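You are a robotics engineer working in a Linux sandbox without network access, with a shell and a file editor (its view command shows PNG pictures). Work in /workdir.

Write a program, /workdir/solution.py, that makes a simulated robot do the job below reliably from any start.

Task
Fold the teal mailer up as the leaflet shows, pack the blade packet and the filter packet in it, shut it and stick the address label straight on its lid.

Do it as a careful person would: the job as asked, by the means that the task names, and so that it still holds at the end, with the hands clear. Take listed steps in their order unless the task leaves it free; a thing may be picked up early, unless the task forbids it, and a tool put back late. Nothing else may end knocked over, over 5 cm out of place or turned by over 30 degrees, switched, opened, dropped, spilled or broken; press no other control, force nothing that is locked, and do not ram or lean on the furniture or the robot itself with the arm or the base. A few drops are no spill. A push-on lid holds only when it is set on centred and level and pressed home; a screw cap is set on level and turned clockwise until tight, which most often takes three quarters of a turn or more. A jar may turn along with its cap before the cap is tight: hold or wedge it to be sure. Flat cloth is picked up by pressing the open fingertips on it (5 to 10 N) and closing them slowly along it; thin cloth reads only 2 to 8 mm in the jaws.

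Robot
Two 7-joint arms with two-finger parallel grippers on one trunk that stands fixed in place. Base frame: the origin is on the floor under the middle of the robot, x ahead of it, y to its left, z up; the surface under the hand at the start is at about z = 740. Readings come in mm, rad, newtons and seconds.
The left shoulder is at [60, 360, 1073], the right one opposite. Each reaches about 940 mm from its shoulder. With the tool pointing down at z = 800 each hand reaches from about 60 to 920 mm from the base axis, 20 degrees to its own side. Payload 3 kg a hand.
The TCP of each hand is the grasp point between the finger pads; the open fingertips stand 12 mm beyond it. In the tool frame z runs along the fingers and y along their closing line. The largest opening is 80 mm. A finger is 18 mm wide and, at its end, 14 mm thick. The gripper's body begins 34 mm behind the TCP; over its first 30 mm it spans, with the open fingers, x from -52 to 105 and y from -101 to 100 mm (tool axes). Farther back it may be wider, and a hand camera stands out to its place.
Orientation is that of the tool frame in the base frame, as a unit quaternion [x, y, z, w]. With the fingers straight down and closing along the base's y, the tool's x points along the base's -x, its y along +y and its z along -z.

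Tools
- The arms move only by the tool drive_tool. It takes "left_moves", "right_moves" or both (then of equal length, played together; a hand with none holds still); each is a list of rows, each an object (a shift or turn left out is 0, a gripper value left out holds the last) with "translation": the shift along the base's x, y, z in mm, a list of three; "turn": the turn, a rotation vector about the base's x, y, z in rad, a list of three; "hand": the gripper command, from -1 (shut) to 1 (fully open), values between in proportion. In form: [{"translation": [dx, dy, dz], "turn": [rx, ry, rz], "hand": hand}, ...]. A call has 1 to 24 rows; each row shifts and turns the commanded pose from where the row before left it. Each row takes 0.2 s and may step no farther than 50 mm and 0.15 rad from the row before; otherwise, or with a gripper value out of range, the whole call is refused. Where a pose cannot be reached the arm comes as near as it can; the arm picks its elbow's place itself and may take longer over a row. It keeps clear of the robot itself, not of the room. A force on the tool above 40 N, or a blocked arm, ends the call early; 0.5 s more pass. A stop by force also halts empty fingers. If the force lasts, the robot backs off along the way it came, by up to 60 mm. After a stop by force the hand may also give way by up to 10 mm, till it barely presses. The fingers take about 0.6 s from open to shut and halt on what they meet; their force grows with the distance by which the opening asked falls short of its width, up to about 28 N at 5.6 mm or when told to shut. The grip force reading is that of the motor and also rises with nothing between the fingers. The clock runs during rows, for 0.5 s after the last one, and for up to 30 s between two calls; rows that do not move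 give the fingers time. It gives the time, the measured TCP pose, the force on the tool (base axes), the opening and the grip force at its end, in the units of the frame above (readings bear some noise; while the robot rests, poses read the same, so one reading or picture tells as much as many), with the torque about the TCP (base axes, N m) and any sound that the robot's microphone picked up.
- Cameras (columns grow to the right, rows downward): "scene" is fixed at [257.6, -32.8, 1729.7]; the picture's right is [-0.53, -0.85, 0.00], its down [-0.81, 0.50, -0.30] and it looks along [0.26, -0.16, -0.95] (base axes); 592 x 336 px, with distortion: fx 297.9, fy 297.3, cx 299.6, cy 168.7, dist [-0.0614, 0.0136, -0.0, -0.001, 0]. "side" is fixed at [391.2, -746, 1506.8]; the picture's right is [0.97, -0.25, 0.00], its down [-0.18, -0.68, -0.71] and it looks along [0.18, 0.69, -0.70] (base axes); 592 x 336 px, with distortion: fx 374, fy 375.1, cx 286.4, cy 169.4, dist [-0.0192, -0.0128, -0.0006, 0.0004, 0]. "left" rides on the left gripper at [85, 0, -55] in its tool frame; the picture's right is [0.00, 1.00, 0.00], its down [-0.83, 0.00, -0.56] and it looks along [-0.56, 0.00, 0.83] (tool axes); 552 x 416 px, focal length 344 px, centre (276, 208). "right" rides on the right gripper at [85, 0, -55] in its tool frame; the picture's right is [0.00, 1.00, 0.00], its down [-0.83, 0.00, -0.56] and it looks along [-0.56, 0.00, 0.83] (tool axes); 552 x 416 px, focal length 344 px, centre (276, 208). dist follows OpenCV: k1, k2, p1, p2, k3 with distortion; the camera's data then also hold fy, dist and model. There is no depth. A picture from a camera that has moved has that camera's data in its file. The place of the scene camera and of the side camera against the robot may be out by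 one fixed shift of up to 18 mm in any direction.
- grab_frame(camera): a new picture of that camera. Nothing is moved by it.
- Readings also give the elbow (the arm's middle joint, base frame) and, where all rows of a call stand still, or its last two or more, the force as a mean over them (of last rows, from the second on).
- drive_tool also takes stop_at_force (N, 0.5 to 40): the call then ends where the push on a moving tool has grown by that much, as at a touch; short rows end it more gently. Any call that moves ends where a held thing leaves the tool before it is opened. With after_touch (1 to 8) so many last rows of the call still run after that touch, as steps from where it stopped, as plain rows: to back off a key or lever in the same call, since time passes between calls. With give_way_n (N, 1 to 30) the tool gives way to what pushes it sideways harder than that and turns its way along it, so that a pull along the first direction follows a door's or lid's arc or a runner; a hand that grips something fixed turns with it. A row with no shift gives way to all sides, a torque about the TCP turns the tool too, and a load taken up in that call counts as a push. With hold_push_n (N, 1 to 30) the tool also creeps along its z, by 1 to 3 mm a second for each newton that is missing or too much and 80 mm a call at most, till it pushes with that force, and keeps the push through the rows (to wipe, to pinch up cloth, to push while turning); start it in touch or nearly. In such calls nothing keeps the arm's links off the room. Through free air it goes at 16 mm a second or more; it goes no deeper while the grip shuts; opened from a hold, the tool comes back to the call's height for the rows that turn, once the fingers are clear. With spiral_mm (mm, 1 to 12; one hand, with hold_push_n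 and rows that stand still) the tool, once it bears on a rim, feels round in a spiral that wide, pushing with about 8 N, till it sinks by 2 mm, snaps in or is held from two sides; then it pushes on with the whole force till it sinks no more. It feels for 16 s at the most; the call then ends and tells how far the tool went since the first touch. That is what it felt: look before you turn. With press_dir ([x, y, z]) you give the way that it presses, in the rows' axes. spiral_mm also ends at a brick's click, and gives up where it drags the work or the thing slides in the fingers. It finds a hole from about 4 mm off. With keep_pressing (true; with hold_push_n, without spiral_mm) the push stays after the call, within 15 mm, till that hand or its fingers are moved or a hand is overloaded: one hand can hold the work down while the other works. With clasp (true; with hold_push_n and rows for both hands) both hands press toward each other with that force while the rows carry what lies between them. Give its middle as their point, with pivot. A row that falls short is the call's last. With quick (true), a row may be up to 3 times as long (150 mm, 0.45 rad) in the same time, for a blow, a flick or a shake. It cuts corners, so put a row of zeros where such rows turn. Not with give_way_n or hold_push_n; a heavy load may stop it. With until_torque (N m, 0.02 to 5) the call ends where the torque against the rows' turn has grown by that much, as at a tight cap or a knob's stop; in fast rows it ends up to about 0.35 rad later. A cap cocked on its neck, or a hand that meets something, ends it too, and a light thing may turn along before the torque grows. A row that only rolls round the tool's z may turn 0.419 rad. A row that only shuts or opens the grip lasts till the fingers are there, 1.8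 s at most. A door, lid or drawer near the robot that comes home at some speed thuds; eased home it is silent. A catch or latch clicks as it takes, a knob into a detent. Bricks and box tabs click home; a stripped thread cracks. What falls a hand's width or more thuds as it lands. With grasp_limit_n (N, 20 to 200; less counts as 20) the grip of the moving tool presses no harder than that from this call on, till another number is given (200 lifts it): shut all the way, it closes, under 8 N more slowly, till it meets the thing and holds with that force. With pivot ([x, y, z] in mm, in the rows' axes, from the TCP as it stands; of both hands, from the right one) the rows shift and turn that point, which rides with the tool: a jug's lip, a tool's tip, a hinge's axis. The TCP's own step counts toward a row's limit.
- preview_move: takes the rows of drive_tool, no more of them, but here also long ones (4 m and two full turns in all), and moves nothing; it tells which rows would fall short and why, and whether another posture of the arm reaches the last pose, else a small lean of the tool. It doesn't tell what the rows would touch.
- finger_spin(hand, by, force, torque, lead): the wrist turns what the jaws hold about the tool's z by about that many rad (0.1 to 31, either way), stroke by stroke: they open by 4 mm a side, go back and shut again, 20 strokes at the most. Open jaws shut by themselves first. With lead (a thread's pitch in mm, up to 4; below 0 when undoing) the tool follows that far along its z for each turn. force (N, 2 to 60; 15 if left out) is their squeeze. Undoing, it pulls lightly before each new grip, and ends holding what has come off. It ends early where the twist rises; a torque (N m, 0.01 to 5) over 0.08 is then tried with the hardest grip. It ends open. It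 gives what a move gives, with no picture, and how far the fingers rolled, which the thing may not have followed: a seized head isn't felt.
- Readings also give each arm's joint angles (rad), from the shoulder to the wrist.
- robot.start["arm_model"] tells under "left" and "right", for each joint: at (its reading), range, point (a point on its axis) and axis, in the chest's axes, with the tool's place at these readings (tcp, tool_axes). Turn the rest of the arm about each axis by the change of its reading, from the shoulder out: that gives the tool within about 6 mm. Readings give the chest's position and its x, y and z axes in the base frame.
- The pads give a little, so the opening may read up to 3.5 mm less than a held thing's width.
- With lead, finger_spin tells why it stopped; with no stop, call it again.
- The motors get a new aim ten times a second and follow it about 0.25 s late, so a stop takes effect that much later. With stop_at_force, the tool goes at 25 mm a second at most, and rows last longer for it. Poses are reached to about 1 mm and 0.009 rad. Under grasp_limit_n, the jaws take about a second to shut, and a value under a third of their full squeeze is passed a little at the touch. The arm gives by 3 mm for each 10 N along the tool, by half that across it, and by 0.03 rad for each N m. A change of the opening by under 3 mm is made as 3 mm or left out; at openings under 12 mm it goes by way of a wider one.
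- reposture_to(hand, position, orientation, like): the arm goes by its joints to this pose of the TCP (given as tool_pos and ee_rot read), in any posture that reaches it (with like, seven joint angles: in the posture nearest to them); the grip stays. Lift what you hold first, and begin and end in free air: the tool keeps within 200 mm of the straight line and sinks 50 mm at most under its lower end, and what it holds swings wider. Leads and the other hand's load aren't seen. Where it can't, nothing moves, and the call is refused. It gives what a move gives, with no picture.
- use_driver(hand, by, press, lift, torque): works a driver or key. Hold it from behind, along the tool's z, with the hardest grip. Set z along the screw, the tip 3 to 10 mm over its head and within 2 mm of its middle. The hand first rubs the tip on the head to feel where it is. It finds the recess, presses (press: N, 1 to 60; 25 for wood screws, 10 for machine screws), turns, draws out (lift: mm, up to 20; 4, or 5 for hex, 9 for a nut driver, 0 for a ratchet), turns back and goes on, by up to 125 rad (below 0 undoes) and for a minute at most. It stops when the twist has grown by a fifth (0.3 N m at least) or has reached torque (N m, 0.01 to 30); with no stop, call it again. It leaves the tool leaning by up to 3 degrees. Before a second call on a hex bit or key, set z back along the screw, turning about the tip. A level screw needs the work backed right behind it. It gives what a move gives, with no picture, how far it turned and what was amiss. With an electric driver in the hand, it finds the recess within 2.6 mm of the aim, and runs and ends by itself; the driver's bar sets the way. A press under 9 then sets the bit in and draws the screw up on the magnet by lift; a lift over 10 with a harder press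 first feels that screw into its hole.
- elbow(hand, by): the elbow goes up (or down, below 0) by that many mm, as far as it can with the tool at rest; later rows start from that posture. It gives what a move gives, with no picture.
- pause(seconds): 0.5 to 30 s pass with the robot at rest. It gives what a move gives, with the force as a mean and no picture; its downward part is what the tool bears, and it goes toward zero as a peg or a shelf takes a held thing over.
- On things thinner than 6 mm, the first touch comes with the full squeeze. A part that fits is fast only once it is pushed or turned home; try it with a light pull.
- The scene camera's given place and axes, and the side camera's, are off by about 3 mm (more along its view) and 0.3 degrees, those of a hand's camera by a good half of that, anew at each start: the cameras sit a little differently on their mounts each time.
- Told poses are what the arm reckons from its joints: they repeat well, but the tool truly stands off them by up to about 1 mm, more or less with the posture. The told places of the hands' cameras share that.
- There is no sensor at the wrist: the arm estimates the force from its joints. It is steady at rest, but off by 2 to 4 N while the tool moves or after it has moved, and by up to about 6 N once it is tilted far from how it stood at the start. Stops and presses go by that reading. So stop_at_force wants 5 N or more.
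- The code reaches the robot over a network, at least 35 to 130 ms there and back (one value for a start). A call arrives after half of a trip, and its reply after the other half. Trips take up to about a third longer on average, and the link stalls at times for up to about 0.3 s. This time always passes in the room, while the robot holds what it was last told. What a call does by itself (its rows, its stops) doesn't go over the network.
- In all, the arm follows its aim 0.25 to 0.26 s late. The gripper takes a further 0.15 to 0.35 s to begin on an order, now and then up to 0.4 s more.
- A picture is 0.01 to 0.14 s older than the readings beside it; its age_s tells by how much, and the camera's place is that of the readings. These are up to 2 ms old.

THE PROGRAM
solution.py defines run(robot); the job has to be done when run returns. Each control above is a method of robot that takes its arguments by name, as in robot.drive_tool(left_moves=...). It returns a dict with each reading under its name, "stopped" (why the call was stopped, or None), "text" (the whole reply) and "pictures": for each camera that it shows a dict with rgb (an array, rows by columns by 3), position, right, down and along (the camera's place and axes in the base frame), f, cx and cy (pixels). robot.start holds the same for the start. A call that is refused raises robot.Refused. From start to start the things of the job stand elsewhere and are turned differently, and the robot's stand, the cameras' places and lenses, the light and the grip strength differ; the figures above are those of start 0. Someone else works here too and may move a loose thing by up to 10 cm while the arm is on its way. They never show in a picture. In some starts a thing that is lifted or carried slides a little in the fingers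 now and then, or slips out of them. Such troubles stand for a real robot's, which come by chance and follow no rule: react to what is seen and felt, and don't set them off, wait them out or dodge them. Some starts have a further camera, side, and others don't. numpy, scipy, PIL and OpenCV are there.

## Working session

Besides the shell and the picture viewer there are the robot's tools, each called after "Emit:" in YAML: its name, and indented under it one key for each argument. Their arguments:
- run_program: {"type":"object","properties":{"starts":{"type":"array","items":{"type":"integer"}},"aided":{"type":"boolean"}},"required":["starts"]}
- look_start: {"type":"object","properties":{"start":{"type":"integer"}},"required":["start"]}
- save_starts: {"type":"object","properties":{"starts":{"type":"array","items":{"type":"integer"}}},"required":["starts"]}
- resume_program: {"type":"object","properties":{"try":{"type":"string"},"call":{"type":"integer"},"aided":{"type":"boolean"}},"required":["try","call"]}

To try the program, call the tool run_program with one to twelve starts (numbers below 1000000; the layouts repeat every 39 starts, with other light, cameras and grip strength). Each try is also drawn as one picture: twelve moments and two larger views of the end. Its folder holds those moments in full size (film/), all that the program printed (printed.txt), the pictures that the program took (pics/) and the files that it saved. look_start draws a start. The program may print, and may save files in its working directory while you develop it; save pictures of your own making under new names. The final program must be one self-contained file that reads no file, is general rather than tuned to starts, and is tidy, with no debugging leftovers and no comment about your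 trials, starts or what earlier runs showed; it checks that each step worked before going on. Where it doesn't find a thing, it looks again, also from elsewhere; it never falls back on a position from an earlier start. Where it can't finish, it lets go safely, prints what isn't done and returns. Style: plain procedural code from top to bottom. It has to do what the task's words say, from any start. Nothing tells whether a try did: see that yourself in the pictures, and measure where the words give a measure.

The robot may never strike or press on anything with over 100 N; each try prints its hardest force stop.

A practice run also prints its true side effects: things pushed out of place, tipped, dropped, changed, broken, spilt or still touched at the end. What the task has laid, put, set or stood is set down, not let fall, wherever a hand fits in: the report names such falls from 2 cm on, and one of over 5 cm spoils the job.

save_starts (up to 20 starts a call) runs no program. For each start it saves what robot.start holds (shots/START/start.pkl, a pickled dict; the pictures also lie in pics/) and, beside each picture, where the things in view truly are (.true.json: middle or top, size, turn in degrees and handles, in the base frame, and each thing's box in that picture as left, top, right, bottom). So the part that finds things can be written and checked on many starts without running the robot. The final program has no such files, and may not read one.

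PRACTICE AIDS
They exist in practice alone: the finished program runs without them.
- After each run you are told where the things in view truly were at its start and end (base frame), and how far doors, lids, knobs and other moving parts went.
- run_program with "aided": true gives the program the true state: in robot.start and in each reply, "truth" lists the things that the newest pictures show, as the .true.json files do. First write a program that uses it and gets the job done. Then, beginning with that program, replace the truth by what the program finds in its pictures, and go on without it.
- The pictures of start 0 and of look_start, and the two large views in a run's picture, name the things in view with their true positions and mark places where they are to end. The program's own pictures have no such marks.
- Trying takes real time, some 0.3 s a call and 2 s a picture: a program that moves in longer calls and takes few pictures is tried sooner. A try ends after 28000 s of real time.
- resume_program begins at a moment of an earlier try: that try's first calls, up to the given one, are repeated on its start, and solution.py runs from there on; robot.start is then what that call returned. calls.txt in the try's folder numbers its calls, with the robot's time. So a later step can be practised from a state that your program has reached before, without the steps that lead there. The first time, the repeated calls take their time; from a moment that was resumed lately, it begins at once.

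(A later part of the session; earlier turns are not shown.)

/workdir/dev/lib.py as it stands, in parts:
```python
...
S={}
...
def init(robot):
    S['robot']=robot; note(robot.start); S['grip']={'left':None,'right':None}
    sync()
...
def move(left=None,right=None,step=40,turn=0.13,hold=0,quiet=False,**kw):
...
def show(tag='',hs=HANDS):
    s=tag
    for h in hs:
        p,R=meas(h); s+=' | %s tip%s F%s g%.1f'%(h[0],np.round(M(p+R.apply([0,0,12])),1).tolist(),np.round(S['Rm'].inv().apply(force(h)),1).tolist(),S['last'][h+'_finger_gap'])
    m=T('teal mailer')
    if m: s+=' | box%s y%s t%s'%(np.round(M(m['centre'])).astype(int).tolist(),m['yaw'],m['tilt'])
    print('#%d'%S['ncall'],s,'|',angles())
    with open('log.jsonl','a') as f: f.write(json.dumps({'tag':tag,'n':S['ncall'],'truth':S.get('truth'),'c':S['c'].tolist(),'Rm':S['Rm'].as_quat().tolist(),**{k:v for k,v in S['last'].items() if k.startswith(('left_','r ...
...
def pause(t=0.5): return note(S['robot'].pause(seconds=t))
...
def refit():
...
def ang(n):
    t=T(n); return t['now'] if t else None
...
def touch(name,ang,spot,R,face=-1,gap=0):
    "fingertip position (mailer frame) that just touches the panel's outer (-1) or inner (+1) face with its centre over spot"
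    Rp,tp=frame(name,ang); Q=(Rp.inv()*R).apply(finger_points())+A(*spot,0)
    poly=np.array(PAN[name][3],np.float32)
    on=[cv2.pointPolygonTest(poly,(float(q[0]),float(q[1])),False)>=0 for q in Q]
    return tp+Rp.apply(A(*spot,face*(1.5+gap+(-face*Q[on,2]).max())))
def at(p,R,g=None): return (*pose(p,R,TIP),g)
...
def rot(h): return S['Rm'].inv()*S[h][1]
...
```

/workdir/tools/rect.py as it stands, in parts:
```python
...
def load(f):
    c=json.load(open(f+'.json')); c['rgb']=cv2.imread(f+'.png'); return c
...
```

```bash
cd /workdir && cat tools/geom.py tools/kin.py tools/dry.py tools/top.py tools/mont.py; cat shots/31/pics/*scene.true.json | head -c 7000
```

```text
import numpy as np, cv2, itertools
from scipy.spatial.transform import Rotation as Rot
from scipy.spatial import ConvexHull
def box(x,y,z): return np.array(list(itertools.product(x,y,z)),float)
def cyl(r,z0,z1,n=12):
    a=np.arange(n)*2*np.pi/n
    return np.array([[r*np.cos(t),r*np.sin(t),z] for t in a for z in(z0,z1)])
def hand_parts(g):
    P={}
    for s,n in((1,'f+'),(-1,'f-')):
        P[n+'tip']=box((-9,9),(s*g/2,s*(g/2+14)),(-6,12))
        P[n+'mid']=np.r_[box((-9,9),(s*(g/2+7),s*(g/2+14)),(-6,)),box((-11,11),(s*(g/2+10),s*(g/2+26)),(-24,-37))]
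    P['body']=np.r_[box((-12,12),(-95,95),(-34,)),box((-21,21),(-103,103),(-45,)),box((-21,21),(-97,97),(-100,)),box((-32,32),(-25,25),(-100,))]
    P['block']=box((-52,-24),(-20,20),(-38,-80))
    c=box((-13,13),(-16,16),(-13,13)); P['cam']=Rot.from_rotvec([0,-0.597,0]).apply(c)+[87,0,-60]
    P['stalk']=np.r_[box((22,),(-6,6),(-80,-92)),box((76,),(-6,6),(-60,-72))]
    P['wrist']=cyl(45,-100,-215)
    return P
def slab(poly,t=1.5): return np.array([[x,y,z] for x,y in poly for z in(-t,t)],float)
def rectp(u0,u1,v0,v1): return [(u0,v0),(u1,v0),(u1,v1),(u0,v1)]
def mir(p,s): return [(s*x,y) for x,y in p]
PAN={'base':(None,None,None,rectp(-87,87,-53,53)),
 'fw':('base',(0,-54),(-1,0),rectp(-85,85,-112,-55)),
 'bw':('base',(0,54),(1,0),rectp(-85,85,55,111)),
 'lid':('bw',(0,112),(1,0),rectp(-77,77,113,216)),
 'tf':('lid',(0,216.6),(1,0),[(-74,218),(74,218),(73,252),(60,268),(-60,268),(-73,252)])}
for s,n in((1,'r'),(-1,'l')):
    PAN[n+'fe']=('fw',(s*85,0),(0,-s),mir([(86,-57),(134,-57),(134,-92),(110,-107),(86,-110)],s))
    PAN[n+'be']=('bw',(s*85,0),(0,-s),mir([(86,57),(134,57),(134,92),(110,107),(86,110)],s))
    PAN[n+'ow']=('base',(s*88.2,0),(0,-s),mir(rectp(89,146,-55,55),s))
    PAN[n+'wt']=(n+'ow',(s*146.3,0),(0,-s),mir(rectp(146.3,153.1,-51,51),s))
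    PAN[n+'iw']=(n+'wt',(s*153.1,0),(0,-s),mir([(154,-51),(208,-47),(208,47),(154,51)],s))
    PAN[n+'lw']=('lid',(s*77,0),(0,-s),mir([(78,114),(100,124),(118,148),(126,175),(122,198),(78,212)],s))
def frames(ang):
    F={}
    for n,(par,pv,ax,_) in PAN.items():
        if par is None: F[n]=(Rot.identity(),np.array([0,0,1.5])); continue
        R0,t0=F[par]; R=Rot.from_rotvec(np.radians(ang.get(n,0))*np.array([*ax,0.])); p=np.array([*pv,0.])
        F[n]=(R0*R,t0+R0.apply(p-R.apply(p)))
    return F
def box_parts(ang):
    F=frames(ang); return {n:F[n][0].apply(slab(PAN[n][3]))+F[n][1] for n in PAN}
def placed(p,R,g): return {n:R.apply(v)+p for n,v in hand_parts(g).items()}
def gjk(A,B):
    "distance of two convex point sets (0 if they overlap)"
    from scipy.optimize import nnls
    D=(A[:,None]-B[None]).reshape(-1,3)
    x,_=nnls(np.r_[D.T,np.full((1,len(D)),1e4)],np.array([0,0,0,1e4]),maxiter=2000)
    return float(np.linalg.norm(D.T@x/x.sum()))
def clear(PA,PB,lim=40):
    out=[]
    for a,A in PA.items():
        for b,B in PB.items():
            if np.linalg.norm(np.maximum(0,np.maximum(A.min(0)-B.max(0),B.min(0)-A.max(0))))>lim: continue
            out.append((round(gjk(A,B),1),a,b))
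    return sorted(out)
def render(groups,az,el,ctr=(0,20,50),s=1.6,size=(640,480),title=''):
    a,e=np.radians(az),np.radians(el)
    f=np.array([np.cos(e)*np.cos(a),np.cos(e)*np.sin(a),np.sin(e)]); r=np.array([-np.sin(a),np.cos(a),0]); u=np.cross(f,r)
    W,H=size; im=np.full((H,W,3),235,np.uint8); Z=np.full((H,W),-1e9); ID=np.zeros((H,W),int); k=0
    for parts,col in groups:
        for n,V in parts.items():
            Q=np.c_[(V-ctr)@r*s+W/2,H/2-(V-ctr)@u*s,(V-ctr)@f*s]; h=ConvexHull(Q); k+=1
            for t,eq in zip(h.simplices,h.equations):
                if eq[2]<1e-3: continue
                q=Q[t,:2]; x0,y0=np.maximum(np.floor(q.min(0)).astype(int),0); x1,y1=np.minimum(np.ceil(q.max(0)).astype(int)+1,(W,H))
                if x1<=x0 or y1<=y0: continue
                m=np.zeros((y1-y0,x1-x0),np.uint8); cv2.fillConvexPoly(m,np.round((q-(x0,y0))*16).astype(np.int32),1,shift=4)
                X,Y=np.meshgrid(np.arange(x0,x1),np.arange(y0,y1)); z=np.clip(-(eq[0]*X+eq[1]*Y+eq[3])/eq[2],Q[t,2].min(),Q[t,2].max())
                m=(m>0)&(z>Z[y0:y1,x0:x1]); Z[y0:y1,x0:x1][m]=z[m]; ID[y0:y1,x0:x1][m]=k
                im[y0:y1,x0:x1][m]=np.array(col)*(0.55+0.45*abs(eq[:3]@np.array([0.3,-0.6,0.74])))
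    ed=(ID!=np.roll(ID,1,0))|(ID!=np.roll(ID,1,1)); im[ed]=im[ed]//3
    if abs(el)<1: y=int(H/2+ctr[2]*s); cv2.line(im,(0,y),(W,y),(0,0,0),1)
    cv2.putText(im,title,(4,16),0,0.5,(0,0,200),1)
    return im
TEAL=(170,170,40); CL=(230,170,170); CR=(150,170,240)
import numpy as np
from scipy.spatial.transform import Rotation as Rot
def skew(a): return np.array([[0,-a[2],a[1]],[a[2],0,-a[0]],[-a[1],a[0],0]])
class Arm:
    def __init__(s,m,chest=(0,0,1073)):
        s.q0=np.array(m['at']); s.lim=np.array(m['range']); s.P=np.array(m['point'])+chest; s.A=np.array(m['axis']); s.A/=np.linalg.norm(s.A,axis=1)[:,None]
        s.t=np.array(m['tcp'])+chest; s.R=Rot.from_matrix(np.array(m['tool_axes']).T).as_matrix(); s.K=[skew(a) for a in s.A]; s.K2=[k@k for k in s.K]
    def fk(s,q):
        R=np.eye(3); t=np.zeros(3); P=[];A=[]
        for i in range(7):
            p=R@s.P[i]+t; P.append(p); A.append(R@s.A[i]); d=q[i]-s.q0[i]
            R=R@(np.eye(3)+np.sin(d)*s.K[i]+(1-np.cos(d))*s.K2[i]); t=p-R@s.P[i]
        return R@s.t+t,R@s.R,np.array(P),np.array(A)
    def ik(s,p,Rt,q,it=25):
        q=q.copy(); mid=s.lim.mean(1); rng=(s.lim[:,1]-s.lim[:,0])/2
        for k in range(it):
            t,R,P,A=s.fk(q); e=np.r_[(p-t)/300,Rot.from_matrix(Rt@R.T).as_rotvec()]
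            if k>2 and np.abs(e).max()<3e-4: break
            J=np.r_[np.cross(A,t-P).T/300,A.T]; Ji=J.T@np.linalg.inv(J@J.T+2e-3*np.eye(6))
            x=(q-mid)/rng; g=-0.25*x**7; g[2]-=0.02*q[2]
            dq=Ji@e+((np.eye(7)-Ji@J)@g if k<it-6 else 0); q=np.clip(q+dq*min(1,0.4/np.abs(dq).max()),s.lim[:,0],s.lim[:,1])
        t,R,P,A=s.fk(q)
        return q,np.linalg.norm(p-t)+200*Rot.from_matrix(Rt@R.T).magnitude()
    def margin(s,q): return np.minimum(q-s.lim[:,0],s.lim[:,1]-q)
    def caps(s,q):
        t,R,P,A=s.fk(q); z=R[:,2]
        f=P[4]-A[4]*np.sign(A[4]@(P[4]-P[3]))*384
        return {'upper':(P[0],P[2],65),'elbow':(P[3]-A[3]*45,P[3]+A[3]*45,60),'fore':(f,P[4],62),'w5':(P[4]-A[5]*70,P[4]+A[5]*70,52),'w6':(t-z*150,t-z*240,48)}
def segd(a,b,c,d):
    s=np.linspace(0,1,15)[:,None]; X=a+(b-a)*s; v=d-c; k=np.clip((X-c)@v/(v@v),0,1)
    return np.linalg.norm(X-c-k[:,None]*v,axis=1).min()
"offline kinematic run of solution.py: dry.py START [RUN CALL]"
import sys,json,glob,pickle,numpy as np,os
sys.path.insert(0,'/workdir/tools')
from geom import *; from kin import *
class Fake:
    class Refused(Exception): pass
    def __init__(s,start,state=None):
        s.start=pickle.load(open(f'/workdir/shots/{start}/start.pkl','rb')); th={}
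        for f in glob.glob(f'/workdir/shots/{start}/pics/*.true.json'):
            for t in json.load(open(f))['things']: th[t['name']]=t
        s.truth=list(th.values())
        if state: s.start.update({k:v for k,v in state.items() if k.startswith(('left_','right_'))}); s.truth=state['truth']
        s.start['truth']=s.truth; s.n=0; s.t=0; s.dry=True
        s.arm={h:Arm(s.start['arm_model'][h]) for h in('left','right')}
        s.st={h:[np.array(s.start[h+'_tool_pos']),Rot.from_quat(s.start[h+'_ee_rot']),s.start[h+'_finger_gap'],np.array(s.start[h+'_joint angles'])] for h in s.arm}
    def reply(s):
        s.n+=1; r={'stopped':None,'text':'time:','time':s.t,'truth':s.truth,'pictures':{}}
        for h,(p,R,g,q) in s.st.items(): r.update({h+'_tool_pos':p.tolist(),h+'_ee_rot':R.as_quat().tolist(),h+'_finger_gap':g,h+'_ft_force':[0,0,0],h+'_finger_force':0,h+'_joint angles':q.tolist()})
        return r
    def pause(s,seconds): s.t+=seconds+0.6; return s.reply()
    def grab_frame(s,camera): return s.reply()
    def drive_tool(s,left_moves=None,right_moves=None,**kw):
        mv={h:m for h,m in(('left',left_moves),('right',right_moves)) if m}; W={}
        def w(k,v,t):
            if v<W.get(k,(1e9,))[0]: W[k]=(round(float(v),2),t)
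        N=len(next(iter(mv.values()))); s.t+=N*0.2+0.6; assert N<=24
        for i in range(N):
            for h,m in mv.items():
                S=s.st[h]; d=np.array(m[i].get('translation',[0,0,0])); v=np.array(m[i].get('turn',[0,0,0.]))
                assert np.linalg.norm(d)<=50.001 and np.linalg.norm(v)<=0.42
                S[0]=S[0]+d; S[1]=Rot.from_rotvec(v)*S[1]
                if 'hand' in m[i]: S[2]=(m[i]['hand']+1)*40
                S[3],e=s.arm[h].ik(S[0],S[1].as_matrix(),S[3]); mg=s.arm[h].margin(S[3])
                if e>2: w(h+' unreachable',-e,i)
                if mg.min()<0.08: w(h+' limit',mg.min(),'j%d'%(mg.argmin()+1))
            PP={h:placed(*s.st[h][:3]) for h in s.st}; C={h:s.arm[h].caps(s.st[h][3]) for h in s.st}
            c=clear(PP['left'],PP['right'],12)
            if c and c[0][0]<10: w('hands',c[0][0],(i,)+c[0][1:])
            for a,A in C['left'].items():
                for b,B in C['right'].items():
                    d=segd(A[0],A[1],B[0],B[1])-A[2]-B[2]
                    if d<20: w('arms',d,(i,a,b))
            for h in mv:
                z=min([(v[:,2].min(),n) for n,v in PP[h].items() if n[0]!='f']+[(min(c[0][2],c[1][2])-c[2],n) for n,c in C[h].items()])
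                if z[0]<748: w(h+' low',z[0]-740,z[1])
        if W: print('   !!call',s.n+1,W)
        return s.reply()
if __name__=='__main__':
    st=None
    if len(sys.argv)>2: st=[j for j in map(json.loads,open(glob.glob(f'/workdir/runs/{sys.argv[2]}*/log.jsonl')[0])) if j['n']==int(sys.argv[3])][0]
    rb=Fake(int(sys.argv[1]),st); G={}; exec(open('/workdir/solution.py').read(),G); G['show']=lambda *a,**k:None
    os.chdir('/workdir/out'); G['run'](rb); print('calls',rb.n,'time',round(rb.t))
import sys,glob,json,cv2,numpy as np
sys.path.insert(0,'/workdir/tools')
from rect import *; from mont import mont
ims=[];L=[]
for s in map(int,sys.argv[2:]):
    c=load(f'/workdir/shots/{s}/pics/000_{sys.argv[1]}')
    im=rect(c,(0,0,740),(0,-1,0),(1,0,0),(-550,600),(150,1050),0.42,grid=100); ims.append(im); L.append(str(s))
mont(ims,'/workdir/out/m.png',4,1,L)
import sys,cv2,numpy as np
def mont(files,out,cols=3,scale=1.0,labels=None):
    ims=[cv2.imread(f) if isinstance(f,str) else f for f in files]
    h=max(i.shape[0] for i in ims); w=max(i.shape[1] for i in ims)
    rows=(len(ims)+cols-1)//cols
    M=np.zeros((rows*h,cols*w,3),np.uint8)
    for k,i in enumerate(ims):
        i=i.copy()
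        lab=labels[k] if labels else (files[k][-24:] if isinstance(files[k],str) else '')
        cv2.putText(i,lab,(4,14),cv2.FONT_HERSHEY_SIMPLEX,0.45,(0,255,255),1)
        M[k//cols*h:k//cols*h+i.shape[0],k%cols*w:k%cols*w+i.shape[1]]=i
    if scale!=1: M=cv2.resize(M,None,fx=scale,fy=scale,interpolation=cv2.INTER_CUBIC if scale>1 else cv2.INTER_AREA)
    cv2.imwrite(out,M)
if __name__=='__main__':
    mont(sys.argv[4:],sys.argv[1],int(sys.argv[2]),float(sys.argv[3]))
{"time_s": 0.0, "things": [{"name": "teal mailer", "centre": [595.0, -122.0, 741.0], "size": [176.0, 108.0, 3.0], "yaw": -90.0, "tilt": 0, "foot_top_z": [740.0, 743.0], "box": [278, 161, 355, 226]}, {"name": "blade packet", "centre": [574.0, 214.0, 748.0], "size": [110.0, 34.0, 17.0], "yaw": 47.0, "tilt": 0, "foot_top_z": [740.0, 757.0], "box": [181, 243, 221, 264]}, {"name": "teal mailer inside", "top": [599.0, -122.0, 743.0], "size": [132.0, 81.0], "yaw": -90.0}, {"name": "filter packet", "centre": [721.0, 181.0, 748.0], "size": [62.0, 42.0, 17.0], "yaw": -72.0, "tilt": 0, "foot_top_z": [740.0, 757.0], "box": [178, 186, 207, 214]}, {"name": "address label", "centre": [614.0, -404.0, 815.0], "size": [50.0, 75.0, 0.0], "yaw": -94.0, "tilt": 0, "foot_top_z": [815.0, 816.0], "box": [397, 118, 418, 136]}, {"name": "teal mailer right front ear", "centre": [514.0, -231.0, 741.0], "handles": [[518.0, -250.0, 741.0]], "moves": "turns", "axis": [-1.0, -0.01, 0.0], "pivot": [511.0, -208.0, 741.0], "now": -0.0, "shut_open": [90.0, 0.0], "box": [355, 192, 378, 215]}, {"name": "teal mailer right outer wall", "centre": [595.0, -240.0, 741.0], "moves": "turns", "axis": [-1.0, -0.01, 0.0], "pivot": [595.0, -210.0, 741.0], "now": -0.0, "shut_open": [90.0, 0.0], "box": [336, 152, 369, 196]}, {"name": "teal mailer right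 wall top", "centre": [596.0, -272.0, 741.0], "moves": "turns", "axis": [-1.0, -0.01, 0.0], "pivot": [596.0, -268.0, 741.0], "now": 0.0, "shut_open": [90.0, 0.0], "box": [356, 152, 370, 176]}, {"name": "teal mailer right inner wall", "centre": [596.0, -304.0, 741.0], "handles": [[596.0, -325.0, 741.0]], "moves": "turns", "axis": [-1.0, -0.01, 0.0], "pivot": [596.0, -275.0, 741.0], "now": 0.0, "shut_open": [90.0, 0.0], "box": [358, 144, 387, 174]}, {"name": "teal mailer left inner wall", "centre": [594.0, 59.0, 741.0], "handles": [[593.0, 80.0, 741.0]], "moves": "turns", "axis": [1.0, 0.01, 0.0], "pivot": [594.0, 31.0, 741.0], "now": 0.0, "shut_open": [90.0, 0.0], "box": [237, 201, 272, 244]}, {"name": "teal mailer front wall", "centre": [512.0, -123.0, 741.0], "moves": "turns", "axis": [-0.01, 1.0, 0.0], "pivot": [541.0, -122.0, 741.0], "now": 0.0, "shut_open": [90.0, 0.0], "box": [297, 197, 364, 245]}, {"name": "teal mailer left wall top", "centre": [594.0, 28.0, 741.0], "moves": "turns", "axis": [1.0, 0.01, 0.0], "pivot": [594.0, 24.0, 741.0], "now": 0.0, "shut_open": [90.0, 0.0], "box": [256, 200, 275, 236]}, {"name": "label feeder", "centre": [659.0, -407.0, 777.0], "size": [120.0, 118.0, 75.0], "yaw": -94.0, "tilt": 0, "foot_top_z": [740.0, 815.0], "box": [369, 92, 427, 151]}, {"name": "teal mailer left front ear", "centre": [512.0, -14.0, 741.0], "handles": [[516.0, 4.0, 741.0]], "moves": "turns", "axis": [1.0, 0.01, 0.0], "pivot": [510.0, -38.0, 741.0], "now": -0.0, "shut_open": [90.0, 0.0], "box": [281, 227, 306, 249]}, {"name": "teal mailer right back ear", "centre": [677.0, -230.0, 741.0], "handles": [[673.0, -249.0, 741.0]], "moves": "turns", "axis": [-1.0, -0.01, 0.0], "pivot": [679.0, -207.0, 741.0], "now": 0.0, "shut_open": [90.0, 0.0], "box": [326, 141, 350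, 160]}, {"name": "teal mailer left outer wall", "centre": [594.0, -5.0, 741.0], "moves": "turns", "axis": [1.0, 0.01, 0.0], "pivot": [594.0, -34.0, 741.0], "now": -0.0, "shut_open": [90.0, 0.0], "box": [258, 189, 295, 236]}]}
```

View /workdir/runs/020_start31/film.png

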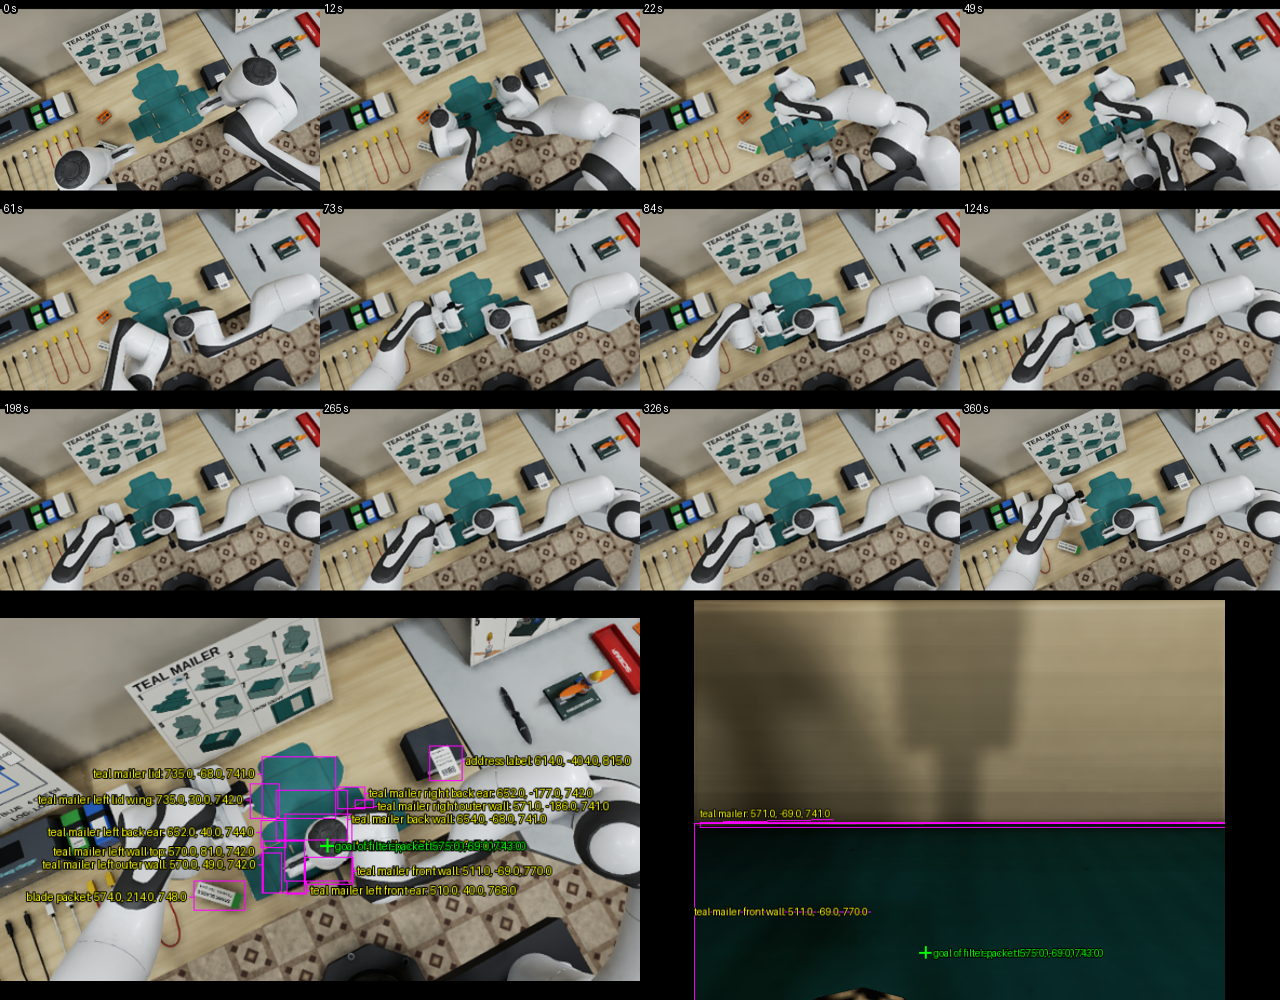

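```bash
cd /workdir && python3 - <<'E'
import json,pickle,numpy as np
np.set_printoptions(precision=2,suppress=True,linewidth=160)
s=pickle.load(open('shots/31/start.pkl','rb'))
for h in('left','right'):
    m=s['arm_model'][h]; print(h,np.array(m['at']),np.array(m['range']).T,np.array(m['point']).round(),np.array(m['axis']),m['tcp'],sep='\n')
for r in('019','020'):
    for j in map(json.loads,open(f'runs/{r}_start31/log.jsonl')):
        if r=='019' or j['n']<17: print(r,j['tag'],np.array(j['left_joint angles']),np.array(j['right_joint angles']))
print(s.keys())
E
cat runs/019_start31/calls.txt | cut -c1-150 | head -30
```

```text
left
[ 0.31 -0.2   0.1   2.33  0.02  1.01  0.4 ]
[[-2.86 -1.73 -2.86  0.1  -2.86 -0.58 -3.65]
 [ 2.86  1.73  2.86  3.04  2.86  3.12  2.08]]
[[ 60. 360.   0.]
 [ 60. 360.   0.]
 [  1. 379. 310.]
 [ 75. 346. 326.]
 [415. 202. 192.]
 [415. 202. 192.]
 [496. 168.  85.]]
[[ 0.    0.   -1.  ]
 [ 0.3   0.95  0.  ]
 [ 0.19 -0.06 -0.98]
 [ 0.4   0.92  0.02]
 [-0.78  0.33  0.53]
 [ 0.38  0.92 -0.  ]
 [-0.    0.    1.  ]]
[496.1, 168.4, -14.9]
right
[ 0.1  -0.26  0.12  2.36  0.04  1.04  0.2 ]
[[-2.86 -1.73 -2.86  0.1  -2.86 -0.58 -3.65]
 [ 2.86  1.73  2.86  3.04  2.86  3.12  2.08]]
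[[  60. -360.    0.]
 [  60. -360.    0.]
 [ -20. -368.  306.]
 [  57. -350.  326.]
 [ 422. -274.  202.]
 [ 422. -274.  202.]
 [ 508. -257.   95.]]
[[ 0.    0.    1.  ]
 [-0.1   1.    0.  ]
 [-0.25 -0.02  0.97]
 [-0.21  0.98 -0.03]
 [ 0.84  0.17 -0.51]
 [-0.2   0.98  0.  ]
 [ 0.    0.   -1.  ]]
[508.2, -256.5, -5.1]
019 down [ 0.68  0.92 -0.21  1.55  0.26  0.7   1.93] [ 0.13  0.72  0.01  1.92 -0.01  0.5   1.72]
019 in [ 0.69  0.91 -0.21  1.56  0.26  0.69  1.94] [ 0.14  0.72  0.01  1.93 -0.01  0.49  1.73]
019 pushed [ 0.67  0.75 -0.21  1.88  0.28  0.53  1.85] [ 0.27  0.65  0.    2.06 -0.01  0.43  1.85]
019 held [ 1.84  1.2  -0.73  1.86  2.6  -0.17  2.07] [0.19 1.08 0.34 1.25 0.   1.51 0.45]
019 fw 60 [ 1.79  1.05 -0.75  1.91  2.52 -0.21  2.  ] [0.19 1.08 0.34 1.25 0.   1.51 0.45]
019 fw 137 [ 1.59  1.06 -0.68  1.76  2.44 -0.23  1.96] [0.19 1.08 0.33 1.25 0.   1.51 0.45]
019 fw 70 [ 1.77  1.03 -0.74  1.9   2.5  -0.22  2.  ] [0.19 1.08 0.33 1.25 0.   1.51 0.45]
019 up [ 1.99  0.65 -0.93  2.19  2.42 -0.32  1.92] [0.16 0.87 0.36 1.33 0.05 1.64 0.48]
020 pinched [ 0.81  0.41 -0.13  1.93  2.85 -0.55  0.87] [-0.72  1.11  1.19  2.23 -1.39  1.   -0.19]
020 moved [ 0.81  0.41 -0.13  1.93  2.85 -0.55  0.87] [-0.7   1.12  1.18  2.17 -1.38  1.01 -0.23]
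020 tilt [-0.3   1.02  0.65  1.66  1.04  0.84  0.74] [-0.92  1.17  1.27  2.28 -1.35  0.86 -0.33]
020 down [-0.18  1.15  0.64  1.53  1.04  0.78  0.73] [-0.72  1.12  1.19  2.18 -1.36  1.   -0.24]
020 held [-0.18  1.16  0.65  1.54  1.06  0.77  0.73] [-0.42  1.07  0.99  1.98 -1.25  0.89  1.3 ]
020 bw 60 [-0.25  1.01  0.71  1.7   1.12  0.74  0.71] [-0.42  1.07  0.99  1.99 -1.25  0.88  1.3 ]
dict_keys(['stopped', 'text', 'time', 'left_tool_pos', 'left_ee_rot', 'left_ft_force', 'left_ft_torque', 'left_finger_gap', 'left_finger_force', 'left_joint angles', 'left_elbow', 'right_tool_pos', 'right_ee_rot', 'right_ft_force', 'right_ft_torque', 'right_finger_gap', 'right_finger_force', 'right_joint angles', 'right_elbow', 'chest position', 'chest axes', 'pictures', 'arm_model'])
1 3.5 s drive_tool
2 5.3 s drive_tool
3 6.9 s drive_tool
4 7.9 s drive_tool
5 11.9 s drive_tool
6 13.5 s drive_tool
7 17.0 s drive_tool
8 18.8 s drive_tool
9 20.2 s drive_tool
10 22.4 s drive_tool
11 25.5 s drive_tool
12 28.8 s drive_tool
13 49.4 s pause
14 52.4 s drive_tool
15 53.8 s drive_tool
16 53.9 s grab_frame
```

```bash
cd /workdir && cat > dev/e4.py <<'E'
def run(robot):
    init(robot); refit(); Rf=rot('left'); u=-32
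    def sweep(a,b):
        move(left=[at(touch('fw',{'fw':t},(u,-100),Rf),Rf) for t in np.linspace(a,b,int(abs(a-b)/10)+2)],step=14,hold=2,quiet=True)
    for n in (1,1,2):
        show('in',['left']); 
        for i in range(n): pause(30)
        print(ang('front wall'),S['last']['time']); sweep(137,75); print('rest',ang('front wall')); pause(5); print('rest',ang('front wall'))
        if n<2: sweep(75,137)
E
tools/mk dev/e4.py
```

```text
(no output)
```

Emit:
resume_program:
  try: "019_start31"
  call: 12
  aided: true

```text
start 31: the program ran to its end; ended at 181 s after 12 calls; force stops 0; side effects: spares box is still touched; picture: runs/021_start31/film.png
truly, at the start (base frame, mm): teal mailer middle [595.0, -122.0, 741.0], turned -90.0 degrees; blade packet middle [574.0, 214.0, 748.0], turned 47.0 degrees; teal mailer inside top [599.0, -122.0, 743.0], turned -90.0 degrees; filter packet middle [721.0, 181.0, 748.0], turned -72.0 degrees; address label middle [614.0, -404.0, 815.0], turned -94.0 degrees; teal mailer right front ear middle [514.0, -231.0, 741.0], turned to -0.0 degrees (shut 90.0, open 0.0); teal mailer right outer wall middle [595.0, -240.0, 741.0], turned to -0.0 degrees (shut 90.0, open 0.0); teal mailer right wall top middle [596.0, -272.0, 741.0], turned to 0.0 degrees (shut 90.0, open 0.0); teal mailer right inner wall middle [596.0, -304.0, 741.0], turned to 0.0 degrees (shut 90.0, open 0.0); teal mailer left inner wall middle [594.0, 59.0, 741.0], turned to 0.0 degrees (shut 90.0, open 0.0); teal mailer front wall middle [512.0, -123.0, 741.0], turned to 0.0 degrees (shut 90.0, open 0.0); teal mailer left wall top middle [594.0, 28.0, 741.0], turned to 0.0 degrees (shut 90.0, open 0.0); label feeder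 middle [659.0, -407.0, 777.0], turned -94.0 degrees; teal mailer left front ear middle [512.0, -14.0, 741.0], turned to -0.0 degrees (shut 90.0, open 0.0); teal mailer right back ear middle [677.0, -230.0, 741.0], turned to 0.0 degrees (shut 90.0, open 0.0); teal mailer left outer wall middle [594.0, -5.0, 741.0], turned to -0.0 degrees (shut 90.0, open 0.0)
truly, at the end (base frame, mm): teal mailer middle [556.0, -56.0, 741.0], turned -91.0 degrees; blade packet middle [574.0, 214.0, 748.0], turned 47.0 degrees; teal mailer inside top [560.0, -56.0, 743.0], turned -91.0 degrees; filter packet middle [721.0, 181.0, 748.0], turned -72.0 degrees; address label middle [614.0, -404.0, 815.0], turned -94.0 degrees; teal mailer front wall middle [497.0, -55.0, 770.0], turned to 81.1 degrees (shut 90.0, open 0.0); teal mailer back wall middle [639.0, -58.0, 741.0], turned to 0.0 degrees (shut 90.0, open 0.0); teal mailer left front ear middle [499.0, 54.0, 769.0], turned to -1.1 degrees (shut 90.0, open 0.0); teal mailer right back ear middle [635.0, -166.0, 742.0], turned to 0.7 degrees (shut 90.0, open 0.0); teal mailer right outer wall middle [553.0, -173.0, 742.0], turned to 0.1 degrees (shut 90.0, open 0.0); teal mailer left back ear middle [640.0, 51.0, 742.0], turned to 0.4 degrees (shut 90.0, open 0.0); teal mailer left outer wall middle [558.0, 62.0, 742.0], turned to 0.1 degrees (shut 90.0, open 0.0); teal mailer lid middle [720.0, -60.0, 742.0], turned to -0.0 degrees (shut 90.0, open 0.0); teal mailer right front ear middle [494.0, -163.0, 769.0], turned to -1.1 degrees (shut 90.0, open 0.0); teal mailer right wall top middle [552.0, -206.0, 742.0], turned to -0.0 degrees (shut 90.0, open 0.0); teal mailer left wall top middle [559.0, 94.0, 742.0], turned to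 -0.0 degrees (shut 90.0, open 0.0)
truly, parts that move: teal mailer right front ear turns from 90 (shut) to 0 (open) degrees: -0 at the start, -3.6 to -0 on the way, -1.1 at the end; teal mailer right outer wall turns from 90 (shut) to 0 (open) degrees: -0 at the start, -0 to 1.2 on the way, 0.1 at the end; teal mailer right wall top turns from 90 (shut) to 0 (open) degrees: 0 at the start, 0 to 0 on the way, -0 at the end; teal mailer right inner wall turns from 90 (shut) to 0 (open) degrees: 0 at the start, 0 to 0 on the way, 0 at the end; teal mailer left inner wall turns from 90 (shut) to 0 (open) degrees: 0 at the start, 0 to 0 on the way, 0 at the end; teal mailer front wall turns from 90 (shut) to 0 (open) degrees: 0 at the start, 0 to 136.3 on the way, 81.1 at the end; teal mailer left wall top turns from 90 (shut) to 0 (open) degrees: 0 at the start, 0 to 0 on the way, -0 at the end; teal mailer left front ear turns from 90 (shut) to 0 (open) degrees: -0 at the start, -3.6 to -0 on the way, -1.1 at the end
#0 in | l tip[-29.9, -28.8, 33.5] F[0.4, -5.9, 2.3] g0.0 | box[0, 0, 1] y-91.0 t0 | fw=132 rbe=1
131.9 59.3
rest 78.6
rest 78.6
#4 in | l tip[-31.9, -22.2, 34.6] F[-0.6, -5.2, 4.1] g0.0 | box[-1, 0, 1] y-91.0 t0 | fw=136 lfe=-3 rbe=1 rfe=-3
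136.1 100.9
rest 81.0
rest 81.0
#8 in | l tip[-32.1, -22.0, 34.3] F[-0.2, -7.8, 2.7] g0.0 | box[-1, 0, 1] y-91.0 t0 | fw=136 lfe=-3 rbe=1 rfe=-3
136.2 172.9
rest 81.1
rest 81.1
```

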